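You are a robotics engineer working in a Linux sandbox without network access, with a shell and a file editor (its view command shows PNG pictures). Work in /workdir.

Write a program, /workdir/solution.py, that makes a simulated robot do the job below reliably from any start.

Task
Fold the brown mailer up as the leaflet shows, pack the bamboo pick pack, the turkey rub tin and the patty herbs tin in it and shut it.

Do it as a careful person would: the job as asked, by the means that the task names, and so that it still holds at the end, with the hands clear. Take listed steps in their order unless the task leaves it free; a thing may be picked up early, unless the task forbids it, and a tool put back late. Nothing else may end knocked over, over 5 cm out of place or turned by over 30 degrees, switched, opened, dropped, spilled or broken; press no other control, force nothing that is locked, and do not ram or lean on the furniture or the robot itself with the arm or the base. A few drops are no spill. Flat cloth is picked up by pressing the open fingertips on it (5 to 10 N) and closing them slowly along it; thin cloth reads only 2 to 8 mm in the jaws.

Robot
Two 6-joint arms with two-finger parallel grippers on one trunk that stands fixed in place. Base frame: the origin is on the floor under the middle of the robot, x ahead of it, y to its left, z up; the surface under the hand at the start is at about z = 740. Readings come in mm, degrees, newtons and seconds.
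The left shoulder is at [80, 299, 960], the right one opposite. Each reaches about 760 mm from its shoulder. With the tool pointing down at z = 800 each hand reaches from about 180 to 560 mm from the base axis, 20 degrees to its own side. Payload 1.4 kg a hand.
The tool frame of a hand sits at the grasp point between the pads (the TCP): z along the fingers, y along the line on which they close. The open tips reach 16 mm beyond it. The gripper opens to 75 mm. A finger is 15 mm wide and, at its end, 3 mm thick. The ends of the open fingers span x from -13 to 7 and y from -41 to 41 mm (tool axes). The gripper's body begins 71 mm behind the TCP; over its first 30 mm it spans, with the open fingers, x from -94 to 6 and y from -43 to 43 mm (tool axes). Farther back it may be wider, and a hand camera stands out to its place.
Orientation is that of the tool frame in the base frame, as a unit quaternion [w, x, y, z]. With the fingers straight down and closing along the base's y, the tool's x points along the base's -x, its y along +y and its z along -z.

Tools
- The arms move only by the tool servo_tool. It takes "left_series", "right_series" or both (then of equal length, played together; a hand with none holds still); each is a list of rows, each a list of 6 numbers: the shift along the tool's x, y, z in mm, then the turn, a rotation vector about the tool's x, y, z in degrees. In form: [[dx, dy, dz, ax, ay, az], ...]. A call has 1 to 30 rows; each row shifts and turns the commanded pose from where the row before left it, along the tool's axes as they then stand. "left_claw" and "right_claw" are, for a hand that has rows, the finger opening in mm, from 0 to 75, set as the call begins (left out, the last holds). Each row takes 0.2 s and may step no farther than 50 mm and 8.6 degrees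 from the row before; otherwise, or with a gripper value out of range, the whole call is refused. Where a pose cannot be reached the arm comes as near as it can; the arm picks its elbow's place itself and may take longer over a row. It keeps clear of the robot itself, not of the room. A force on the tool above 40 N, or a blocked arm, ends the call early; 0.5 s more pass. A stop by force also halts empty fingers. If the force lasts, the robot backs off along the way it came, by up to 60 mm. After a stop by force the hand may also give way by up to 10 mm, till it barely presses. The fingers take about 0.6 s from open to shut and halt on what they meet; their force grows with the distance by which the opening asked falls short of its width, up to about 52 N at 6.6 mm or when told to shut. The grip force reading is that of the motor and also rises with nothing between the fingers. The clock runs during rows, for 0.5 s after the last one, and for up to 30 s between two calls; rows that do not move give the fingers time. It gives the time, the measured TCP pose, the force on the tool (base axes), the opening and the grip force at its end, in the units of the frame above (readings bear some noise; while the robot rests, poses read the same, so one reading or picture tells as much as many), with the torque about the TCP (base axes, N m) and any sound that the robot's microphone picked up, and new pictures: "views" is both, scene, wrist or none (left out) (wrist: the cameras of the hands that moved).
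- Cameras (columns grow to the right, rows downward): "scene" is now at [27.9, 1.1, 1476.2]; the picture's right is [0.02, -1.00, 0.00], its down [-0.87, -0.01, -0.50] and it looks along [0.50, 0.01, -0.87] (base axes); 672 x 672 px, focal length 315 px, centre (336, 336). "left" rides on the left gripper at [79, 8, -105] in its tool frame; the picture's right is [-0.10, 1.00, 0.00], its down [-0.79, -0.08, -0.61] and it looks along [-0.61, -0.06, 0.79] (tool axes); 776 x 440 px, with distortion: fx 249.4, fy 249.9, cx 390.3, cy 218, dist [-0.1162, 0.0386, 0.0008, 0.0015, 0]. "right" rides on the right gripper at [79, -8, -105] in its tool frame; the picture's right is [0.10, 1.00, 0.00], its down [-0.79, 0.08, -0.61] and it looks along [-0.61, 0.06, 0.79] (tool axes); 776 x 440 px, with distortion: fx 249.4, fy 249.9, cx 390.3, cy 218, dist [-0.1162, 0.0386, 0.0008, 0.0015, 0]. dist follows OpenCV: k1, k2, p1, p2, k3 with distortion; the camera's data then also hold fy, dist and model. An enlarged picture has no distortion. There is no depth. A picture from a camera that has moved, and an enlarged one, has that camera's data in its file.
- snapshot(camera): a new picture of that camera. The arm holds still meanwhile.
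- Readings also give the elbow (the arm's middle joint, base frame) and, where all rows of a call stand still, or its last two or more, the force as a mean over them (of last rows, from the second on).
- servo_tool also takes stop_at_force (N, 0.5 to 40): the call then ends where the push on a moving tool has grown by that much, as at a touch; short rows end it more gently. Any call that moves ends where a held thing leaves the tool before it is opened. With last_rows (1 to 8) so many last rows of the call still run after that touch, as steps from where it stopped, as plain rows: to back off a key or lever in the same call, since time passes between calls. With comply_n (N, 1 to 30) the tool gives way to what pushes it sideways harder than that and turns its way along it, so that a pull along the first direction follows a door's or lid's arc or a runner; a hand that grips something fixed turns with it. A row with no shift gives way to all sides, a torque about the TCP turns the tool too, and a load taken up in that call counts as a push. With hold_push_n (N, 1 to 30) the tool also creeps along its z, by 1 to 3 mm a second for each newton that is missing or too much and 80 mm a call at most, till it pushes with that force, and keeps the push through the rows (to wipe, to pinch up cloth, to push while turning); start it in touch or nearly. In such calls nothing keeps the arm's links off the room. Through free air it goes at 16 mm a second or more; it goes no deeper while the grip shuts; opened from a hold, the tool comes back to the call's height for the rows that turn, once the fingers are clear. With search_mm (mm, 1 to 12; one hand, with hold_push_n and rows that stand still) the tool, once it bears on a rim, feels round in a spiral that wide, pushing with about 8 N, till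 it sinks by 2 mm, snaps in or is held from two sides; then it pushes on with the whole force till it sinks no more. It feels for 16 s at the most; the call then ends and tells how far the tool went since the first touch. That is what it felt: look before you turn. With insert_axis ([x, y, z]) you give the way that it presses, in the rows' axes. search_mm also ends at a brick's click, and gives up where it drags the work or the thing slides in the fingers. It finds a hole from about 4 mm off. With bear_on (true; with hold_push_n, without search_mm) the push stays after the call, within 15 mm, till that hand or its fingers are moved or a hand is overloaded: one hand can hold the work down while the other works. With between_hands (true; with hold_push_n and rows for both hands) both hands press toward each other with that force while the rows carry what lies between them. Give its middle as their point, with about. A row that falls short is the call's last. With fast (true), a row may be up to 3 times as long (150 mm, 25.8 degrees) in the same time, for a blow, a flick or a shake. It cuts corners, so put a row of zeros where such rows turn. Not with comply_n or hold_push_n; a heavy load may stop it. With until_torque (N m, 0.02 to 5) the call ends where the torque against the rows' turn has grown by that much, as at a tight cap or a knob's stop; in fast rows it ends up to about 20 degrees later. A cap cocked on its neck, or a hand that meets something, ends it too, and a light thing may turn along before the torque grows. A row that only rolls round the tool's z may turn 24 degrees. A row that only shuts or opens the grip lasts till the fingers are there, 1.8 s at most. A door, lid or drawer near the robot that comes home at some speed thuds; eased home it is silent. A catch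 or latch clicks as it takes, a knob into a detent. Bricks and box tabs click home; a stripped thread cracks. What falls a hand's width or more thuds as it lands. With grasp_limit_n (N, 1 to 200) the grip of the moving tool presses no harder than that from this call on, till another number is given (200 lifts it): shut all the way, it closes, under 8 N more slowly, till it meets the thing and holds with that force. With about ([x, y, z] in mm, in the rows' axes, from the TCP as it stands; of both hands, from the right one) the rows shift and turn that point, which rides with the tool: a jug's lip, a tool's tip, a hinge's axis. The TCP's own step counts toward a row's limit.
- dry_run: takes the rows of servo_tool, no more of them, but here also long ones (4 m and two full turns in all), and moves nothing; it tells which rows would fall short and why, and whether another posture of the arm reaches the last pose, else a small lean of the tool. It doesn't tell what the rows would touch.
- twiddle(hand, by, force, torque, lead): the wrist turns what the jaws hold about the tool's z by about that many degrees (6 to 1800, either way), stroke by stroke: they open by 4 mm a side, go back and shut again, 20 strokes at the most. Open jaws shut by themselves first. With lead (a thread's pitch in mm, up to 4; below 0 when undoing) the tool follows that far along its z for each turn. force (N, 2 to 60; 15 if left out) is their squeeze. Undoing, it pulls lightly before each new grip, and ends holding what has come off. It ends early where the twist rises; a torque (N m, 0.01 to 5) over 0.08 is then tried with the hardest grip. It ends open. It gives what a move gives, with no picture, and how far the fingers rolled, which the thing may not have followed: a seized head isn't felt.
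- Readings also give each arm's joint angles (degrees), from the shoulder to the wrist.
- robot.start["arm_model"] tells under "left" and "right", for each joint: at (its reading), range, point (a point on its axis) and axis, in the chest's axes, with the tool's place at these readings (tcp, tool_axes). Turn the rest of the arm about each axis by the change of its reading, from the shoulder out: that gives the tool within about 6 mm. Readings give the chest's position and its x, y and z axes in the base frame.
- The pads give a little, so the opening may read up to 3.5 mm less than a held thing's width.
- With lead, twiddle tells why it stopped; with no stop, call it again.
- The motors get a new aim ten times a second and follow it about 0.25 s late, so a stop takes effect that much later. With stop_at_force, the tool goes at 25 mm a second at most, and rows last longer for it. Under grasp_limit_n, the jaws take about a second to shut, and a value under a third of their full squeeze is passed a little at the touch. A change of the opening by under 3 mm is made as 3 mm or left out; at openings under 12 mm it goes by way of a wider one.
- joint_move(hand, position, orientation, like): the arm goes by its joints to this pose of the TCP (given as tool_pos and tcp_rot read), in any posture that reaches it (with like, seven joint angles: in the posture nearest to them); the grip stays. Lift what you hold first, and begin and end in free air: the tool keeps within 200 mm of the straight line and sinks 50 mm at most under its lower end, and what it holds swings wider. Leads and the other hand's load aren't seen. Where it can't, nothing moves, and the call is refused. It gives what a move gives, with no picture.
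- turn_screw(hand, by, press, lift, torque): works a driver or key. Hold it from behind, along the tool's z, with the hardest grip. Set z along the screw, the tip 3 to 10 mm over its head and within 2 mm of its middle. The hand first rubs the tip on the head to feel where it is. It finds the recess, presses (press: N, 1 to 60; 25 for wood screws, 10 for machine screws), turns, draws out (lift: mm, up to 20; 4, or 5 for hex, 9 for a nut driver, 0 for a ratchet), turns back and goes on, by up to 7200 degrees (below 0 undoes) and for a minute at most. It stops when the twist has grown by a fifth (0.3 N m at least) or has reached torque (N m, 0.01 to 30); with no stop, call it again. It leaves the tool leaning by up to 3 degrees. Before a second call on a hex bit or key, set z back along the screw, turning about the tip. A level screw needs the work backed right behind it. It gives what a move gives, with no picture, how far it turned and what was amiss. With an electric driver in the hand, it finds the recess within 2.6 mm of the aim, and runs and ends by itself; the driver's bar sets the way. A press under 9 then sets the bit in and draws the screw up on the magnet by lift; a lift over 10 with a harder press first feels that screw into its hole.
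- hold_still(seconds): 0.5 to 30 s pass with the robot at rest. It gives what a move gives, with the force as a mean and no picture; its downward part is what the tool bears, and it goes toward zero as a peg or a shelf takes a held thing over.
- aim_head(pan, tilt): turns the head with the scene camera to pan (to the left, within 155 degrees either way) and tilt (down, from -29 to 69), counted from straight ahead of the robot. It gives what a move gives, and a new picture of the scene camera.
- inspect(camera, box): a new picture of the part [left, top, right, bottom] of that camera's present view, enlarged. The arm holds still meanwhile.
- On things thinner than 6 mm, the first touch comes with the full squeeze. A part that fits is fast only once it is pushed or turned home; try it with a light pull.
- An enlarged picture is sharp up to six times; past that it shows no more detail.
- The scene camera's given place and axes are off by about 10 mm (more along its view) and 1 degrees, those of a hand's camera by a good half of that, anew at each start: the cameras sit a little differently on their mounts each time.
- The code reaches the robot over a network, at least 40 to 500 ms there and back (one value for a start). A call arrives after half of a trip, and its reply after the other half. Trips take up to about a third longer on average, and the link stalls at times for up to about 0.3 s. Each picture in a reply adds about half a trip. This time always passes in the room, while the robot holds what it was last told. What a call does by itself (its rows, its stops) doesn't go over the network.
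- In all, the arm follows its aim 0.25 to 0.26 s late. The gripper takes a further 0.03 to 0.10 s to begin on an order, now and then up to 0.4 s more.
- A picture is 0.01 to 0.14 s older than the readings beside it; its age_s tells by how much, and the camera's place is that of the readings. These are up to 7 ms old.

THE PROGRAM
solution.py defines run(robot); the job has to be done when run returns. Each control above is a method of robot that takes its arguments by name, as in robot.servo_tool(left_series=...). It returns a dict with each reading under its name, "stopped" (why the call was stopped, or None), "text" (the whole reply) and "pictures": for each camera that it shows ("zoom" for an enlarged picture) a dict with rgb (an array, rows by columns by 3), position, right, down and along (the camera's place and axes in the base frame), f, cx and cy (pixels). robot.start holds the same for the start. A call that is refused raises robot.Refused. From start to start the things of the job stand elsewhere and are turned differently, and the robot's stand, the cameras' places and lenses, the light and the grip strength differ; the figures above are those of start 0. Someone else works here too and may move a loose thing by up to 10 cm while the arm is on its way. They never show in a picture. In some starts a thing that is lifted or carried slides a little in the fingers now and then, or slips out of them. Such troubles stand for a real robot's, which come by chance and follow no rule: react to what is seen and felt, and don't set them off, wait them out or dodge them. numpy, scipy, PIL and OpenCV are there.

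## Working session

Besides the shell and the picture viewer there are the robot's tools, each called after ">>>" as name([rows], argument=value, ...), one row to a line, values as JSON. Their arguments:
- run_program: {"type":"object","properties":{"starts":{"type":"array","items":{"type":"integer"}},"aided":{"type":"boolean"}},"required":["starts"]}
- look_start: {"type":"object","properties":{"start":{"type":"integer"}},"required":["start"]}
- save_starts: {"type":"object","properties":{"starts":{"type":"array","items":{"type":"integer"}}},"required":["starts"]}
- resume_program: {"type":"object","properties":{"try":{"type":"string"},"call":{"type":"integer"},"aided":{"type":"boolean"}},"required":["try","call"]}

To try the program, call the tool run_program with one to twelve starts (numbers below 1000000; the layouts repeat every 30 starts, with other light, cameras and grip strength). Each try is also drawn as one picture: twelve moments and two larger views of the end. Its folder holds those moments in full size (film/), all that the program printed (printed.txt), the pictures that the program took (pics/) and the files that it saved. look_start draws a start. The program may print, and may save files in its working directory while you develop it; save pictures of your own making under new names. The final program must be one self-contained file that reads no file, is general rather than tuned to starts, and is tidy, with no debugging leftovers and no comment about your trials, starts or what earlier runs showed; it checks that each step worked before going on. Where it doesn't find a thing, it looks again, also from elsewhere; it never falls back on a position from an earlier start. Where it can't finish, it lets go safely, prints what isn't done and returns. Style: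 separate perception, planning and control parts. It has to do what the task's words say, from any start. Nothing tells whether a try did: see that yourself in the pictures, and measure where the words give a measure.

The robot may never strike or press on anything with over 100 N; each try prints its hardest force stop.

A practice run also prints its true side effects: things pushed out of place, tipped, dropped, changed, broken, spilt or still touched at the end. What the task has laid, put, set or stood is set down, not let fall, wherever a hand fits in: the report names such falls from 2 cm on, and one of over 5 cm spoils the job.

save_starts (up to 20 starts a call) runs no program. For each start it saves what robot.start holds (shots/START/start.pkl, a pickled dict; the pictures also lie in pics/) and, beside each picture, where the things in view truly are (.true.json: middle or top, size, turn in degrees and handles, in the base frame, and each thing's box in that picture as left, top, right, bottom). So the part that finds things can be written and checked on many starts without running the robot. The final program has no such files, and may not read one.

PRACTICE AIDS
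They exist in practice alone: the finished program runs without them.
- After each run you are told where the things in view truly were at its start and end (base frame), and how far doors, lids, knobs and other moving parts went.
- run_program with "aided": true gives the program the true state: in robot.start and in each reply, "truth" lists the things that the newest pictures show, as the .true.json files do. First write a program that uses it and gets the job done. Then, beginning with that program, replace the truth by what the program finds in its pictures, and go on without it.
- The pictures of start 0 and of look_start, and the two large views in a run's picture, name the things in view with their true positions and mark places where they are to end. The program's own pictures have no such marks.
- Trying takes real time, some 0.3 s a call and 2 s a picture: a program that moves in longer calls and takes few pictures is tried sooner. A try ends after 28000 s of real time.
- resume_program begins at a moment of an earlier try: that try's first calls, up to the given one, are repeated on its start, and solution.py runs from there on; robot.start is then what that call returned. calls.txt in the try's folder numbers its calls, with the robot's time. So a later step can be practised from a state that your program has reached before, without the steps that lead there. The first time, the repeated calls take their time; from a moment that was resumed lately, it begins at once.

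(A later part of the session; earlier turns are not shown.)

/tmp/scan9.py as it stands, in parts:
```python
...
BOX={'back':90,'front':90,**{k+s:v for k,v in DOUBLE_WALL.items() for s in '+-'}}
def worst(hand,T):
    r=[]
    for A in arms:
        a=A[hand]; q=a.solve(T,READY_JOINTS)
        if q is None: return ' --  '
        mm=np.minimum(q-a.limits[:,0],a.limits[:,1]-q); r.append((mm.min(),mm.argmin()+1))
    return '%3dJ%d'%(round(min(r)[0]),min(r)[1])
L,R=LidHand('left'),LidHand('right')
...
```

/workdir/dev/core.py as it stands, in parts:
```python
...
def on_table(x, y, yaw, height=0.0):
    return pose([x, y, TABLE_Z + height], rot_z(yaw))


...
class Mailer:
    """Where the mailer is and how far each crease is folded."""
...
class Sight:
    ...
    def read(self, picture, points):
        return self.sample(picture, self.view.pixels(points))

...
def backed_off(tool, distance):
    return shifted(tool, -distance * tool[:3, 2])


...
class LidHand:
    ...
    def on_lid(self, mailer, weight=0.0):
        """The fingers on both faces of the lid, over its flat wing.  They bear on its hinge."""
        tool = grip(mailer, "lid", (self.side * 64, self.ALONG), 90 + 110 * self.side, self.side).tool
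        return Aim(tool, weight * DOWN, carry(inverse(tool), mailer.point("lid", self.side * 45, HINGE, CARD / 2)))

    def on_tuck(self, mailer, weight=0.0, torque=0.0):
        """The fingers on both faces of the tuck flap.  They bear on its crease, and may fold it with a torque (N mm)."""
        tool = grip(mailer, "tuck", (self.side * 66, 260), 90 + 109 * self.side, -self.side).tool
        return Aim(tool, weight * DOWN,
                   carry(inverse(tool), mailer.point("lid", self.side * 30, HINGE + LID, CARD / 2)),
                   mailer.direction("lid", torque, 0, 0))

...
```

```bash
cd /workdir && cat src/64_fold.py
```

```text
# ======================================================================================
# Steps: the back and front walls
#
# A crease springs back by some 65 degrees, so each is folded that much too far, or held till it is locked.
# ======================================================================================

def pry_wing(job):
    """Lifts the left wing off the table, so that a finger gets under it."""
    rig, hand = job.rig, "left"
    pry, press, lift, angle = Pry(job.mailer, hand, "wing-", "wing-", (141.8, 184), 27), 5.0, 2.2, 45
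    rig.swing({hand: backed_off(pry.aim(0, (-9, 0, 15)).tool, 30)}, claws={hand: pry.OPENING})
    job.work(hand, pry.aim(0, (-9, 0, 6)), speed=90)
    rig.settle(hand, within=2)
    job.work(hand, pry.aim(0, (-8, 0, -3)), pry.aim(0, (3, 0, -3)), speed=GENTLY)
    rig.trim[hand][:] = 0
    job.work(hand, pry.aim(0, pry.offset_of(rig.tool(hand)) + [0.3 * press, 0, -0.6], press, -3), speed=60)
    offset = pry.offset_of(rig.tool(hand))
    job.work(hand, *[pry.aim(step, offset, press, lift * min(step / 12, 1)) for step in np.linspace(0, angle, 7)[1:]], speed=70)
    clear = pry.aim(0.6 * angle, (-15, offset[1], 0))
    job.work(hand, pry.aim(0.7 * angle, offset, 0.6 * press), clear, raised(clear.tool, 15), speed=90)
    job.expect({"wing-": 18})


def take_flat_wing(job):
    """The left hand takes the left wing of the flat blank, while the right one holds the lid down."""
    rig, hand = job.rig, "left"
    job.hold("right", lid_rest)
    for _ in range(6):
        if job.mailer.angles["wing-"] < 11:
            pry_wing(job)
            job.look()
    if job.mailer.angles["wing-"] < 11:
        raise Trouble("the wing could not be lifted")
    scoop, out = wing_grip(job.mailer, 0, 42, 20, depth=26), job.mailer.direction("floor", -1, 0, 0)
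    rig.swing({hand: raised(shifted(scoop.tool, 50 * out), 25)}, claws={hand: 50})
    job.work(hand, raised(shifted(scoop.tool, 28 * out), 10), speed=80)
    rig.settle(hand, within=2)
    job.work(hand, shifted(scoop.tool, 28 * out), speed=GENTLY)
    job.work(hand, scoop, speed=50)
    job.expect({"wing-": 42})
    job.pinch(hand, scoop, "wing-", force=20)
    job.let_go("right")


def take_raised_wing(job):
    """The left hand takes the left wing of a lid that already stands off the table."""
    def plan(mailer):
        back, lid, wing = (mailer.angles[crease] for crease in ("back", "lid", "wing-"))
        usual, heading = between(BACK_WALL_ROLL, back + lid)
        return wing_grip(mailer, back, np.clip(usual, wing - 15, wing + 15), heading, lid=lid)

    aim = job.approach("left", plan, 45)
    job.work("left", backed_off(aim.tool, 40), aim, speed=70)
    job.pinch("left", aim, "wing-", force=20)


def raise_back_wall(job):
    """The left hand rolls the lid and the back wall over the floor by the wing; then both slide the mailer to the right."""
    rig = job.rig
    job.hold("right", floor_press)
    mailer, place = job.mailer, job.layout.at(-10, -80, 11)
    job.work("left", *[wing_grip(mailer, *state, push=2.2) for state in BACK_WALL_ROLL if state[0] > mailer.angles["back"] + 5],
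             wing_grip(mailer, 111, 0, -36, push=0.7, weight=3.5), speed=90)
    pull = 0.4 * unit((place - mailer.place)[:3, 3])
    states = [mailer.moved(blend(mailer.place, place, share)) for share in (0.02, 0.5, 1)]
    rig.follow({"right": [floor_press(state, 10, pull) for state in states] + [floor_press(states[-1], 10)],
                "left": [wing_grip(state, 105, 0, -36, weight=2) for state in states]}, speed=70)
    job.mailer = states[-1].folded({"back": 105, "lid": 5, "wing-": 0})
    job.let_go("right")
    rig.line("right", tool_at(job.mailer.point("floor", 290, -65, 105), attitude(job.mailer, "right", 28, 26, 20)), speed=200)


def overfold_back_wall(job):
    """The right hand presses the back wall far down, so that it stays upright; the left one bends the lid back."""
    rig, mailer = job.rig, job.mailer
    job.work("left", wing_grip(mailer, 118, -3, -36, weight=4.2), wing_grip(mailer, 138, -13, -36, weight=3.3), speed=80)
    job.mailer = mailer.folded({"back": 136, "wing-": -8, "lid": 7})
    job.look()
    mailer, start = job.mailer, job.mailer.angles["back"]
    hold = WingHold(mailer, rig.tool("left"))
    rig.swing({"right": backed_off(back_press(mailer, start, gap=15).tool, 50)})
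    job.work("right", back_press(mailer, start, gap=15), back_press(mailer, start), speed=90)
    force = min(28, rig.strongest("right", DOWN, TIP, lag=95))
    rig.follow({"right": [back_press(mailer, *press) for press in ((142, 8), (148, 15), (153, force))],
                "left": [hold.aim(mailer, *state) for state in ((142, 3, -10, 2), (148, 0, -12, 1), (153, -4, -12, 0))]},
               speed=60, wait=15)
    rig.follow({"right": [back_press(mailer, 153, force)], "left": [hold.aim(mailer, 153, -34, -6, push=-3)]}, speed=60)
    rig.follow({"right": [back_press(mailer, 148, 3), back_press(mailer, 132, gap=15)],
                "left": [hold.aim(mailer, 148, -22, -6, 1), hold.aim(mailer, 132, -10, -4, 1.5)]}, speed=90)
    rig.line("right", backed_off(rig.goal["right"].tool, 70), speed=200)
    job.stand_by("right")
    job.work("left", hold.aim(mailer, 112, -10, 0, 1), hold.aim(mailer, 98, -10, 4, 0.5))
    job.expect({"back": 98, "lid": -10, "wing-": 4})
    return hold


def offer_front_wall(job, hold):
    """The left hand rocks the mailer back, so that the front wall comes off the table; the right one takes it."""
    rig = job.rig
    mailer = job.mailer.moved(job.layout.at(10, -20, 27))
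    job.work("left", hold.aim(mailer, 75, -10, 10, 1), hold.aim(mailer, 50, -10, 18, 1.5), speed=80)
    job.mailer = mailer.folded({"back": 73, "wing-": 18}).rocked(22)
    job.look()
    tilt = job.mailer.tilt()
    job.expect({"front": 40 - tilt})
    aim = wall_grip(job.mailer, "right")
    rig.swing({"right": backed_off(aim.tool, 60)}, claws={"right": 72})
    job.work("right", aim, speed=80)
    job.pinch("right", aim, "front")
    tool = rig.tool("left")
    del job.grips["left"]
    job.work("left", tool, claw=30, wait=2)
    job.work("left", shifted(tool, job.mailer.direction("wing-", -50, 0, 0)), speed=150)
    job.park("left")


def raise_front_wall(job):
    tilt, mailer = job.mailer.tilt(), job.mailer.moved(job.layout.at(yaw=9))
    states = [(tilt, 40, 0), (tilt / 2, 50, 2), (0, 58, 3.5), (0, 80, 3.5), (0, 100, 3.5), (0, 80, 10)]
    job.work("right", *[wall_grip(mailer.rocked(rock).folded({"front": slope - rock}), "right", weight)
                        for rock, slope, weight in states], speed=70)
    job.mailer, job.holder = mailer.folded({"front": 80, "back": 85, "wing-": 10}), "right"
    job.look()


def fold_long_walls(job):
    job.look()
    if job.mailer.angles["front"] > 25:
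        return
    if job.mailer.angles["back"] > 15:
        take_raised_wing(job)
    else:
        if not job.layout.is_laid_ready(job.mailer.place, 2):
            make_room(job)
        take_flat_wing(job)
    raise_back_wall(job)
    offer_front_wall(job, overfold_back_wall(job))
    raise_front_wall(job)


# ======================================================================================
# Steps: the ears and the side walls, with one hand on the front wall
# ======================================================================================

def hold_front_wall(job, hand):
    """Makes a hand the holder, by the front wall; the other one lets go."""
    rig, former = job.rig, job.holder
    if former == hand:
        return
    if former is None:
        job.look()
    aim = job.approach(hand, lambda mailer: wall_grip(mailer.folded({"front": max(mailer.angles["front"], 45)}), hand), 45)
    job.work(hand, backed_off(aim.tool, 40), aim, speed=80)
    rig.settle(hand, within=2)
    job.expect({"front": max(job.mailer.angles["front"], 45)})
    job.pinch(hand, aim, "front")
    job.holder, front = hand, job.mailer.angles["front"]
    if former:
        rig.follow({hand: [wall_grip(job.mailer, hand, 5)], former: [rig.goal[former].tool]})
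        job.let_go(former, opening=32)
        job.stand_by(former)
    else:
        rig.line(hand, *[wall_grip(job.mailer.folded({"front": angle}), hand, 3.5) for angle in np.linspace(front, 86, 4)], speed=70)
        job.expect({"front": 86})
        carry_to(job, job.layout.at(), 86)


def carry_to(job, place, front):
    """The holder slides the mailer to a place and sets the front wall's angle."""
    hand, before = job.holder, job.mailer
    job.mailer = before.moved(place).folded({"front": front})
    job.rig.line(hand, wall_grip(before, hand, 2), wall_grip(job.mailer, hand, 2), wall_grip(job.mailer, hand, 10), speed=60)
    job.look()


def fold_ear(job, hand, wall):
    rig, end, rest = job.rig, 155, 82
    sweep = ear_sweep(job.mailer.folded({"back": max(job.mailer.angles["back"], 76)}), hand, wall)
    force = job.push_through(sweep, end)
    for _ in range(3):
        lag = sweep.lag(end, rig.tool(hand))
        if lag < 3:
            break
        force += min(lag, 15) * 0.13
        job.work(hand, sweep.aim(end, force), speed=80)
    clear = sweep.aim(rest, gap=12)
    job.work(hand, *[sweep.aim(rest + share * (end - rest), 0.6 * share * force) for share in (0.8, 0.6, 0.4, 0.2, 0)],
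             clear, backed_off(clear.tool, 70), speed=120)
    job.expect({sweep.crease: rest})
    job.stand_by(hand)
    job.look()


def fold_ears(job, hand):
    hold_front_wall(job, other(hand))
    place = job.layout.at(yaw=9 * outward(hand))
    if apart(job.mailer.place, place) > 20:
        carry_to(job, place, 80)
    for wall in ("front", "back"):
        ear = f"{wall}_ear{SIDES[side_of(hand)]}"
        for _ in range(3):
            if job.mailer.angles[ear] < 65:
                fold_ear(job, hand, wall)
        if job.mailer.angles[ear] < 65:
            raise Trouble(f"the {hand} {wall} ear doesn't stay in")


def heel(job, tilt=45):
    """The holder heels the mailer over, so that the far side wall comes off the table by a finger's breadth."""
    rig, hand, lean = job.rig, job.holder, outward(job.holder)
    rig.line(hand, wall_grip(job.mailer.folded({"front": 80}), hand))
    mailer = job.mailer.folded({"front": 80}).moved(job.layout.at(-5, 40 * lean, -5 * lean))
    rig.line(hand, *[heeling(mailer, hand, angle, 2.6 * min(angle / 15, 1)) for angle in np.linspace(0, tilt, 5)], speed=100)
    job.mailer = mailer.folded({"outer" + SIDES[lean]: 17, "front": 91}).moved(job.layout.at())
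    rig.line(hand, *[heeling(mailer, hand, angle, 0.06 * max(angle - 20, 0)) for angle in np.linspace(tilt, 0, 5)[1:]],
             wall_grip(job.mailer.folded({"front": 80}), hand, 2), wall_grip(job.mailer, hand, 10), speed=100)
    job.look()


def pull_back_wall_up(job, hand):
    """Pulls the back wall upright by its ear: an ear that stands too high would keep the side wall from rolling in."""
    mailer, ear = job.mailer, "back_ear" + SIDES[side_of(hand)]
    aim, upright = ear_grip(mailer, hand), mailer.folded({"back": 92, ear: 88})
    job.rig.swing({hand: backed_off(aim.tool, 70)}, claws={hand: 40})
    job.work(hand, aim, speed=90)
    job.pinch(hand, aim, ear, force=20)
    job.work(hand, ear_grip(upright.folded({"back": (92 + mailer.angles["back"]) / 2}), hand, 1), ear_grip(upright, hand, 4), speed=60)
    del job.grips[hand]
    job.work(hand, ear_grip(upright, hand, 2), claw=30, grasp_limit_n=200, wait=3)
    job.work(hand, ear_grip(upright, hand), backed_off(ear_grip(upright, hand).tool, 70), speed=150)
    job.mailer = upright.folded({"back": 86})
    job.stand_by(hand)
    job.look()


def press_tabs_home(job, roll):
    """Pinches the double wall hard, then lightly, and drags its inner wall down.  Gives whether the tabs clicked."""
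    hand, clicks = roll.hand, 0
    for squeeze in (5, 4, 6):
        job.work(hand, roll.straddling(24, 2), claw=25, grasp_limit_n=200, speed=30, wait=1)
        for height, force, grip_force, wait in ((30, -1, 200, 5), (28, 0, squeeze, 3), (22, 9, squeeze, 3), (16, 14, squeeze, 3)):
            job.work(hand, roll.straddling(height, force), claw=0, grasp_limit_n=grip_force, speed=20 if force < 0 else 120, wait=wait)
            clicks += job.rig.clicks()
            if clicks > 1:
                return True
    return clicks > 0


def roll_side_wall(job, hand):
    """Raises a side wall, rolls it over the ears and presses its tabs into their slots."""
    rig, roll = job.rig, Roll(job.mailer, hand)
    start = job.mailer.angles[roll.outer]
    rig.swing({hand: backed_off(roll.raising(start, gap=30).tool, 30)}, claws={hand: 0})
    job.work(hand, roll.raising(start, gap=25), roll.raising(start, gap=3), speed=90)
    job.work(hand, *[roll.raising(angle, 1.8 * min((angle - start) / 20, 1)) for angle in np.linspace(start, 90, 7)[1:]], speed=80)
    job.work(hand, roll.rolling(45), claw=WIDE_OPEN, wait=2)
    job.work(hand, *[roll.rolling(angle) for angle in (60, 75, 90, 105, 120, 130)], speed=60)
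    job.work(hand, roll.straddling(30, 3), claw=40, speed=60, wait=2)
    latched = press_tabs_home(job, roll)
    job.work(hand, roll.straddling(22), claw=35, grasp_limit_n=200, wait=3)
    job.work(hand, backed_off(roll.straddling(22).tool, 20), roll.straddling(95), speed=150)
    locked = {kind + SIDES[roll.side]: angle for kind, angle in DOUBLE_WALL.items()}
    job.expect(locked)
    if latched:
        job.latched.update(locked)
        job.seen = job.mailer
    job.stand_by(hand)
    job.look()
    if not latched:
        raise Trouble(f"the tabs of the {hand} side wall did not click home")


def fold_side(job, hand):
    hold_front_wall(job, other(hand))
    outer = "outer" + SIDES[side_of(hand)]
    for tilt in (45, 55):
        if job.mailer.angles[outer] < 10:
            job.park(hand)
            heel(job, tilt)
    if job.mailer.angles[outer] < 10:
        raise Trouble(f"the {hand} side wall doesn't come off the table")
    if job.mailer.angles["back"] < 85:
        pull_back_wall_up(job, hand)
    roll_side_wall(job, hand)
```

```bash
cd /workdir && ls runs/074_start43/pics | grep png | tail -24 | tr '\n' ' '; cat tools/mont.py
```

```text
572_zoom.png 573_left.png 574_right.png 576_zoom.png 577_left.png 578_right.png 579_left.png 580_right.png 581_zoom.png 584_zoom.png 585_left.png 586_right.png 593_left.png 594_right.png 595_zoom.png 596_zoom.png 597_left.png 598_right.png 602_left.png 603_right.png 604_zoom.png 605_zoom.png 606_left.png 607_right.png import sys
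from PIL import Image, ImageDraw
import os
cols=int(sys.argv[1]); w=int(sys.argv[2]); fs=sys.argv[3:]
ims=[Image.open(f).convert('RGB') for f in fs]
ims=[im.resize((w,int(im.height*w/im.width)),Image.LANCZOS) for im in ims]
rows=[ims[i:i+cols] for i in range(0,len(ims),cols)]
H=[max(i.height for i in r) for r in rows]
W=Image.new('RGB',(cols*w,sum(H)))
k=0
for j,r in enumerate(rows):
    for i,im in enumerate(r):
        ImageDraw.Draw(im).text((3,3),os.path.basename(fs[k])[:-4],fill=(255,255,0)); k+=1
        W.paste(im,(i*w,sum(H[:j])))
W.save('/tmp/a.png')
```

```bash
cd /workdir && P=runs/074_start43/pics && python3 tools/mont.py 3 620 $P/581_zoom.png $P/579_left.png $P/580_right.png $P/584_zoom.png $P/585_left.png $P/586_right.png
```

```text
(no output)
```

View /tmp/a.png

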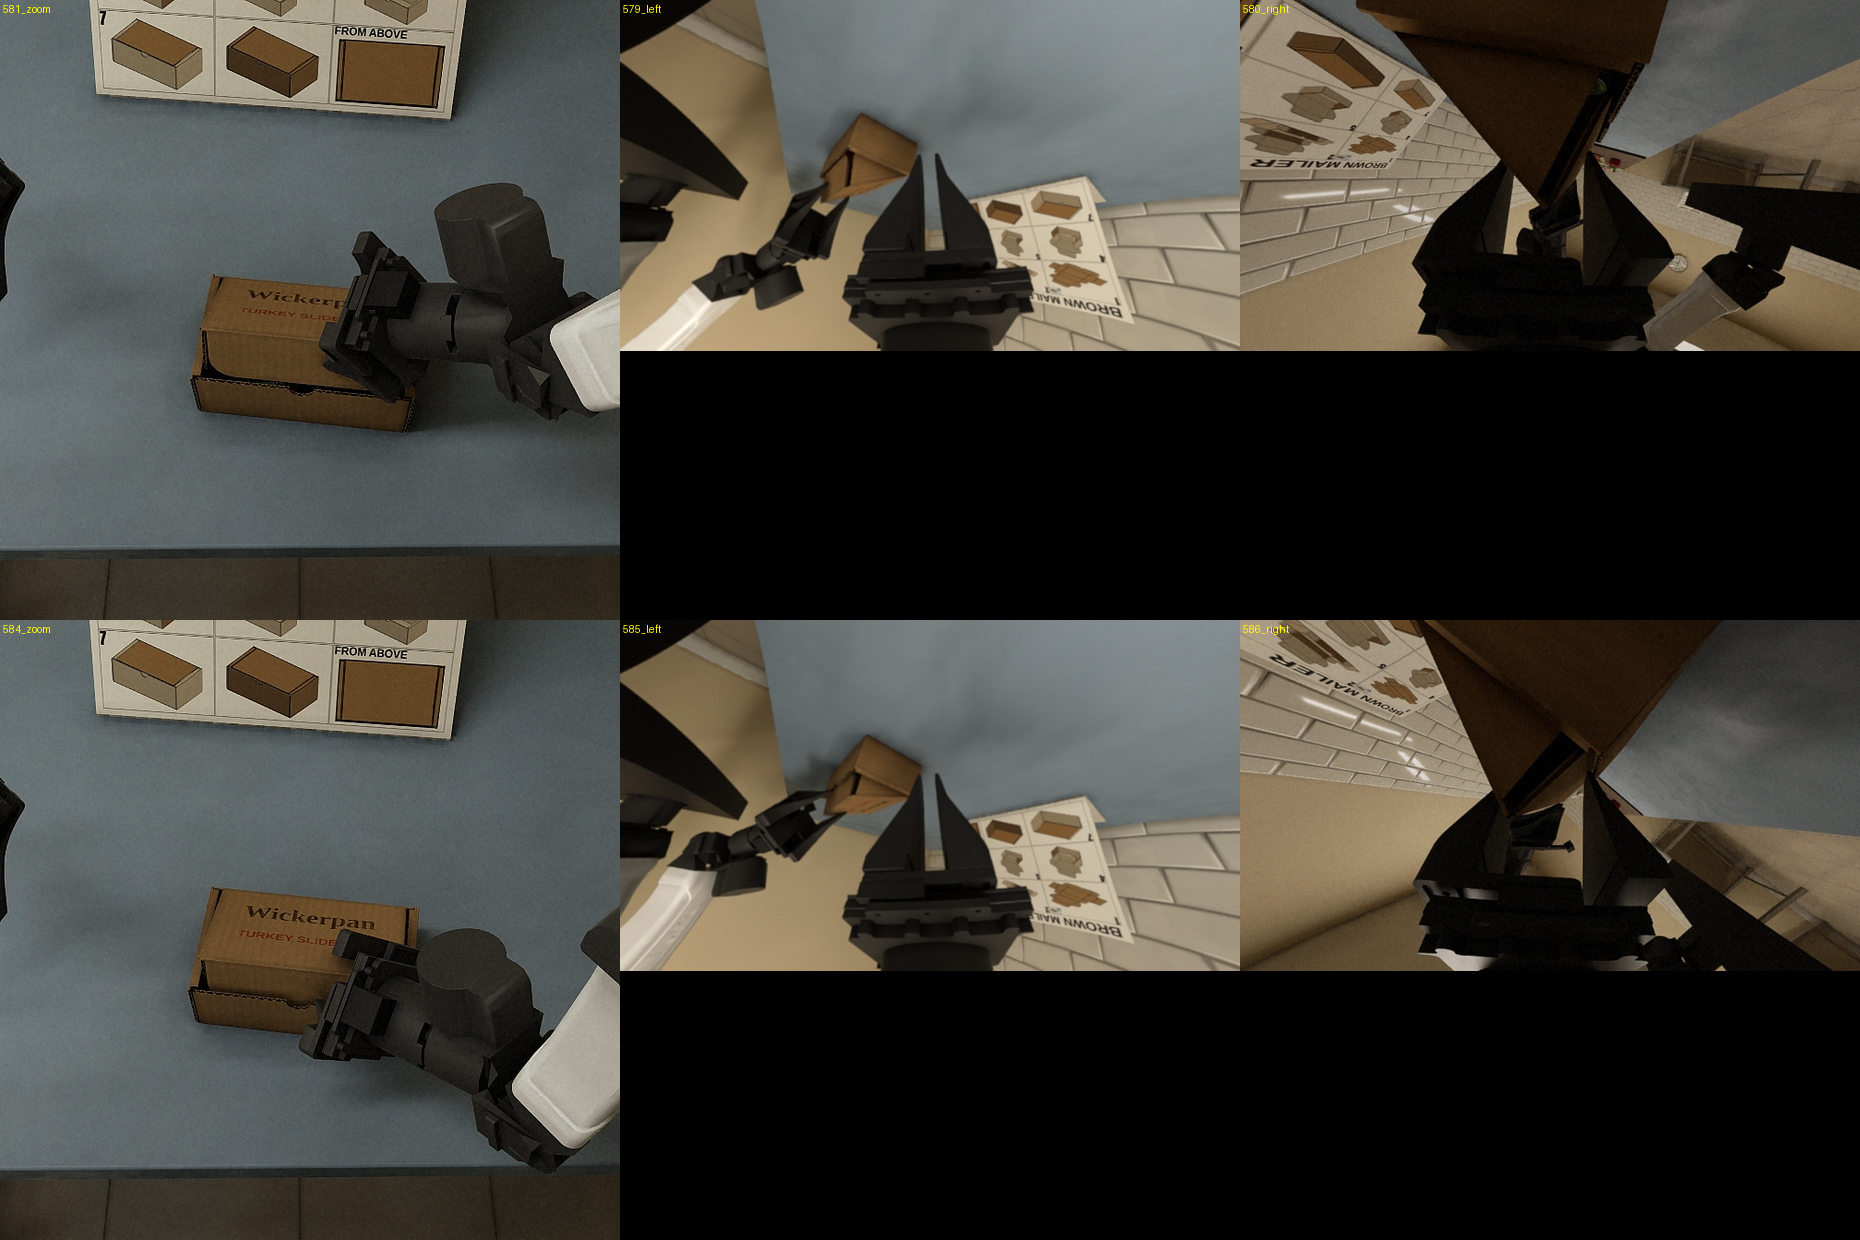

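```bash
cd /workdir && grep -n "tuck" runs/073_start43/log.txt | cut -c1-200 | head -24; grep -A1 -n "roll" runs/073_start43/log.txt | grep TRUE; cat dev/vis.py | head -70
```

```text
44:488 g>roll_tuck:2497  l<-0,-4,-14|-0,0,-2|1.9> [482,0,-96] BAM(3,31,12) TUR(38,-19,13) PAT(-33,-18,13) w-88 T56 L29 F90 B91 w+87
46:492 g>fork_tuck:2504  r<4,-1,-0|-1,0,-0|75.0> [482,-1,-96] BAM(2,31,12) TUR(38,-19,13) PAT(-34,-18,13) w-88 w+87 T56 L29
47:493 fork_tuck>settle:1773  r<1,0,1|-2,0,-0|75.0> 
48:496 LOOK g>fork_tuck:2506 [475.6  -6.6] -97.1  F91 B92 L28 T56 w+87 w-88 | off 51 a0.87  t=727 real=298
49:497 g>fork_tuck:2508  r<-1,-2,-1|0,-0,-0|75.0> [482,-1,-96] BAM(2,31,12) TUR(38,-19,13) PAT(-34,-18,13) T56 L29 w-88 w+87
50:498 fork_tuck>settle:1773  r<-1,-1,1|-0,0,-0|75.0> 
51:499 fork_tuck>settle:1773  r<-0,1,1|-1,0,-0|75.0> 
52:500 g>fork_tuck:2511  r<-0,4,6|-3,1,-5|75.0> l<0,-4,-14|0,0,1|1.9> 
45-  TRUE [474.1  -6.5] -97.3 tilt -0 w-88 T56 L29 w+87 
"""Offline hand model, clearances and drawings."""
import sys; sys.path.insert(0,'/workdir/dev')
from core import *
from scipy.spatial import cKDTree, ConvexHull
def finger_section(z): return np.interp(-z,[-16,0,20,50,71],[-7,-13,-32,-62,-94]), 3+0.22*(16-z)
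def hand_parts(w,hand='left'):
    parts=[]; zs=[16,0,-20,-50,-71]
    for s in (-1,1):
        for a,b in zip(zs,zs[1:]):
            parts.append(('f+' if s>0 else 'f-',np.array([[x,s*y,z] for z in (a,b) for x in (finger_section(z)[0],6) for y in (w/2,w/2+finger_section(z)[1])])))
    box=lambda x0,x1,y0,y1,z0,z1:np.array([[x,y,z] for x in (x0,x1) for y in (y0,y1) for z in (z0,z1)],float)
    h=max(45,w/2+22); parts.append(('rail',box(-94,6,-h,h,-105,-71)))
    parts.append(('motor',np.array([[-44+32*cos(a),32*sin(a),z] for a in range(0,360,45) for z in (-105,-250)])))
    c=8 if hand=='left' else -8
    parts.append(('cam',box(70,100,c-16,c+16,-126,-95))); parts.append(('boom',box(-10,80,-14,14,-135,-115)))
    return parts
_cache={}
def hand_cloud(w,hand='left'):
    k=(round(w),hand)
    if k not in _cache:
        rng=np.random.default_rng(0); pts=[];names=[]
        for n,p in hand_parts(w,hand):
            H=ConvexHull(p); q=[p]
            for t in H.simplices:
                a,b,c=p[t]; m=int(max(np.linalg.norm(b-a),np.linalg.norm(c-a),np.linalg.norm(c-b))/(3 if p[:,2].max()>-10 else 7))+1
                q.append(np.array([a+(b-a)*i/m+(c-a)*j/m for i in range(m+1) for j in range(m+1-i)]))
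            q=np.unique(np.round(np.vstack(q)/(1 if p[:,2].max()>-10 else 2))*(1 if p[:,2].max()>-10 else 2),axis=0); pts.append(q); names+=[n]*len(q)
        _cache[k]=(np.vstack(pts),np.array(names))
    return _cache[k]
def panel_dist(p,panel):
    """signed-ish distance of points (flat frame) to the slab of a panel"""
    o=panel.outline; a=o; b=np.roll(o,-1,0); d=b-a
    r=p[:,None,:2]-a[None]; t=np.clip((r*d).sum(-1)/(d*d).sum(-1),0,1); e=np.linalg.norm(r-t[...,None]*d,axis=-1).min(1)
    cross=((a[None,:,1]>p[:,None,1])!=(b[None,:,1]>p[:,None,1]))&(p[:,None,0]<d[None,:,0]*(p[:,None,1]-a[None,:,1])/(d[None,:,1]+1e-12)+a[None,:,0])
    e[cross.sum(1)%2==1]=0; h=np.abs(p[:,2]-1.5)-1.5
    return np.where(e==0,h,np.hypot(e,np.maximum(h,0)))
def clear(tool,w,mailer,hand='left',limit=8,tipz=8):
    """{panel: (dist, part, tool point)} for what comes nearer than limit; tips (z>tipz) are listed apart"""
    pts,names=hand_cloud(w,hand); P=carry(tool,pts); out={}
    for n,F in [(n,mailer.frame(n)) for n in PANELS]:
        q=carry(inverse(F),P); near=np.abs(q[:,2])<limit+3
        if not near.any(): continue
        d=panel_dist(q[near],PANELS[n]); tip=pts[near][:,2]>tipz
        for tag,m in (('',~tip),('@tip',tip)):
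            if m.any() and d[m].min()<limit: i=np.flatnonzero(m)[d[m].argmin()]; out[n+tag]=(round(d[i],1),names[near][i],pts[near][i].round().astype(int).tolist())
    z=P[:,2]-TABLE_Z; m=pts[:,2]<=tipz
    if z[m].min()<limit: out['table']=(round(z[m].min(),1),names[m][z[m].argmin()])
    return out
def arm_cloud(arm,q,w,hand):
    tool,pts,_=arm.chain(q); c=[carry(tool,hand_cloud(w,hand)[0][::3])]; r=[np.zeros(len(c[0]))]
    for a,b in ((pts[2],pts[3]),(pts[3],pts[4])): c.append(a+np.linspace(0,1,15)[:,None]*(b-a)); r.append(np.full(15,40.))
    return np.vstack(c),np.concatenate(r)
def hands_gap(arms,qs,ws):
    (a,ra),(b,rb)=[arm_cloud(arms[h],qs[h],ws[h],h) for h in HANDS]; best=1e9
    for m in (rb==0,rb>0):
        d,i=cKDTree(b[m]).query(a); best=min(best,(d-ra-rb[m][i]).min())
    return best
def draw(mailer,tools,views=((-150,25),(-90,0),(180,0),(180,89)),size=330,span=460,centre=(0,30,70),extra=()):
    """tools: list of (pose, opening, hand). views: (azimuth of the eye in the mailer frame, elevation)."""
    ims=[]; I=inverse(mailer.place)
    polys=[]
    for n,F in [(n,mailer.frame(n)) for n in PANELS]: o=PANELS[n].outline; polys.append((carry(I@F,np.c_[o,np.full(len(o),1.5)]),(90,150,205),False))
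    for T,w,h in tools:
        for n,p in hand_parts(w,h): polys.append((carry(I@T,p),(200,120,60) if h=='left' else (90,170,90),True))
    for p in extra: polys.append((np.asarray(p,float),(60,60,220),True))
    for az,el in views:
        eye=rot_z(az)@rot_y(-el)@[1,0,0]; r=rot_z(az)@[0,1,0]; u=np.cross(eye,r); im=np.full((size,size,3),255,np.uint8)
        for p,col,hull in sorted(polys,key=lambda t:t[0].mean(0)@eye):
            q=((np.c_[(p-centre)@r,-(p-centre)@u]*size/span+size/2)*8).astype(np.int32)
            if hull: q=cv2.convexHull(q)[:,0]
```

```bash
cd /workdir && grep -n "def apart" -A5 src/*.py; grep -h "sound" runs/067_*/log.txt | tail -3; for d in runs/067_*; do awk '/=== 12/{f=1} f&&/sound/' $d/log.txt; done; cat > /tmp/scan10.py <<'EOF'
exec(open('/tmp/scan9.py').read().split("for home in")[0])
print('pre-grasp R: rows home,yaw ; cols (dx,dy)')
for home in (420,435):
  for yaw in (-87,-89,-91,-93,-96):
    print(home,yaw,*[worst('right',backed_off(R.on_lid(Mailer(on_table(home+dx,dy,yaw),{**BOX,'lid':-6})).tool,90))+'/'+worst('right',R.on_lid(Mailer(on_table(home+dx,dy,yaw),{**BOX,'lid':-12})).tool) for dx,dy in ((0,5),(10,5),(-10,5),(0,-10),(0,20),(10,-10),(10,20))])
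print('retry L tuck: rows place; cols (lid,tuck)')
for home in (420,435):
  for dx,dy,yaw in ((0,5,-92),(6,0,-94.5),(12,-5,-97)):
    o=[]
    for lid,t in ((-12,0),(-10,25),(0,35),(0,55),(15,55),(30,55),(50,50)):
        T=L.on_tuck(Mailer(on_table(home+dx,dy,yaw),{**BOX,'lid':max(lid,-6),'tuck':t})).tool; o.append(worst('left',backed_off(T,55))+'/'+worst('left',T))
    print(home,yaw,*o)
EOF
python3 /tmp/scan10.py
```

```text
src/10_geometry.py:98:def apart(a, b, lever=100.0):
src/10_geometry.py-99-    """How far two poses are apart, with their turn counted on a lever."""
src/10_geometry.py-100-    step = difference(a, b)
src/10_geometry.py-101-    return np.linalg.norm(step[:3]) + lever * np.radians(np.linalg.norm(step[3:]))
src/10_geometry.py-102-
src/10_geometry.py-103-
  sound 341 click, click
  sound 278 click, click
  sound 312 click, click
pre-grasp R: rows home,yaw ; cols (dx,dy)
420 -87  11J4/ 16J5   9J4/ 16J5  14J4/ 16J5   5J4/ 16J5  16J5/ 17J5   3J4/ 16J5  15J4/ 16J5
420 -89  16J5/ 17J5  16J5/ 17J5  16J5/ 17J5  13J4/ 16J5  16J5/ 17J5  11J4/ 16J5  16J5/ 17J5
420 -91  16J5/ 17J5  16J5/ 17J5  16J5/ 17J5  17J5/ 17J5  16J5/ 18J5  17J5/ 17J5  16J5/ 18J5
420 -93  16J5/ 18J5  16J5/ 18J5  16J5/ 18J5  16J5/ 17J5  16J5/ 19J5  16J5/ 17J5  16J5/ 19J5
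420 -96  17J5/ 19J5  17J5/ 19J5  17J5/ 19J5  16J5/ 18J5  17J5/ 20J5  16J5/ 18J5  17J5/ 20J5
435 -87   8J4/ 16J5   5J4/ 16J5  10J4/ 16J5   2J4/ 16J5  14J4/ 16J5  -1J4/ 16J5  11J4/ 16J5
435 -89  16J4/ 16J5  13J4/ 16J5  16J5/ 17J5  10J4/ 16J5  16J5/ 17J5   7J4/ 16J5  16J5/ 17J5
435 -91  16J5/ 17J5  16J5/ 17J5  16J5/ 17J5  17J5/ 17J5  16J5/ 18J5  15J4/ 16J5  16J5/ 18J5
435 -93  16J5/ 18J5  16J5/ 18J5  16J5/ 18J5  16J5/ 17J5  16J5/ 19J5  16J5/ 17J5  16J5/ 18J5
435 -96  17J5/ 19J5  17J5/ 19J5  17J5/ 19J5  16J5/ 18J5  17J5/ 20J5  16J5/ 18J5  17J5/ 20J5
retry L tuck: rows place; cols (lid,tuck)
420 -92  13J4/ 14J6  13J5/ 15J6  13J5/ 16J6  12J5/ 18J5  11J5/ 19J5  -5J4/ -4J4 -42J4/-32J4
420 -94.5 -37J4/ 14J5  13J5/ 15J5  12J5/ 16J5  11J5/ 17J5  10J5/ 17J5   0J4/ -1J4 -40J4/-29J4
420 -97 -34J4/-37J3  13J5/ 14J5  11J5/ 15J5  10J5/ 15J5   8J5/ 15J5   5J4/  3J4 -38J4/-26J4
435 -92   9J4/ 14J5  13J5/ 15J6  13J5/ 16J6  12J5/ 18J5  11J5/ 19J5  -2J4/ -2J4 -39J4/-28J4
435 -94.5 -37J4/-41J3  13J5/ 15J5  12J5/ 16J5  11J5/ 17J5  10J5/ 17J5   3J4/  2J4 -36J4/-25J4
435 -97 -27J4/-29J3  13J5/ 14J5  11J5/ 15J5  10J5/ 15J5   8J5/ 15J5   7J4/  6J4 -35J4/-23J4
```

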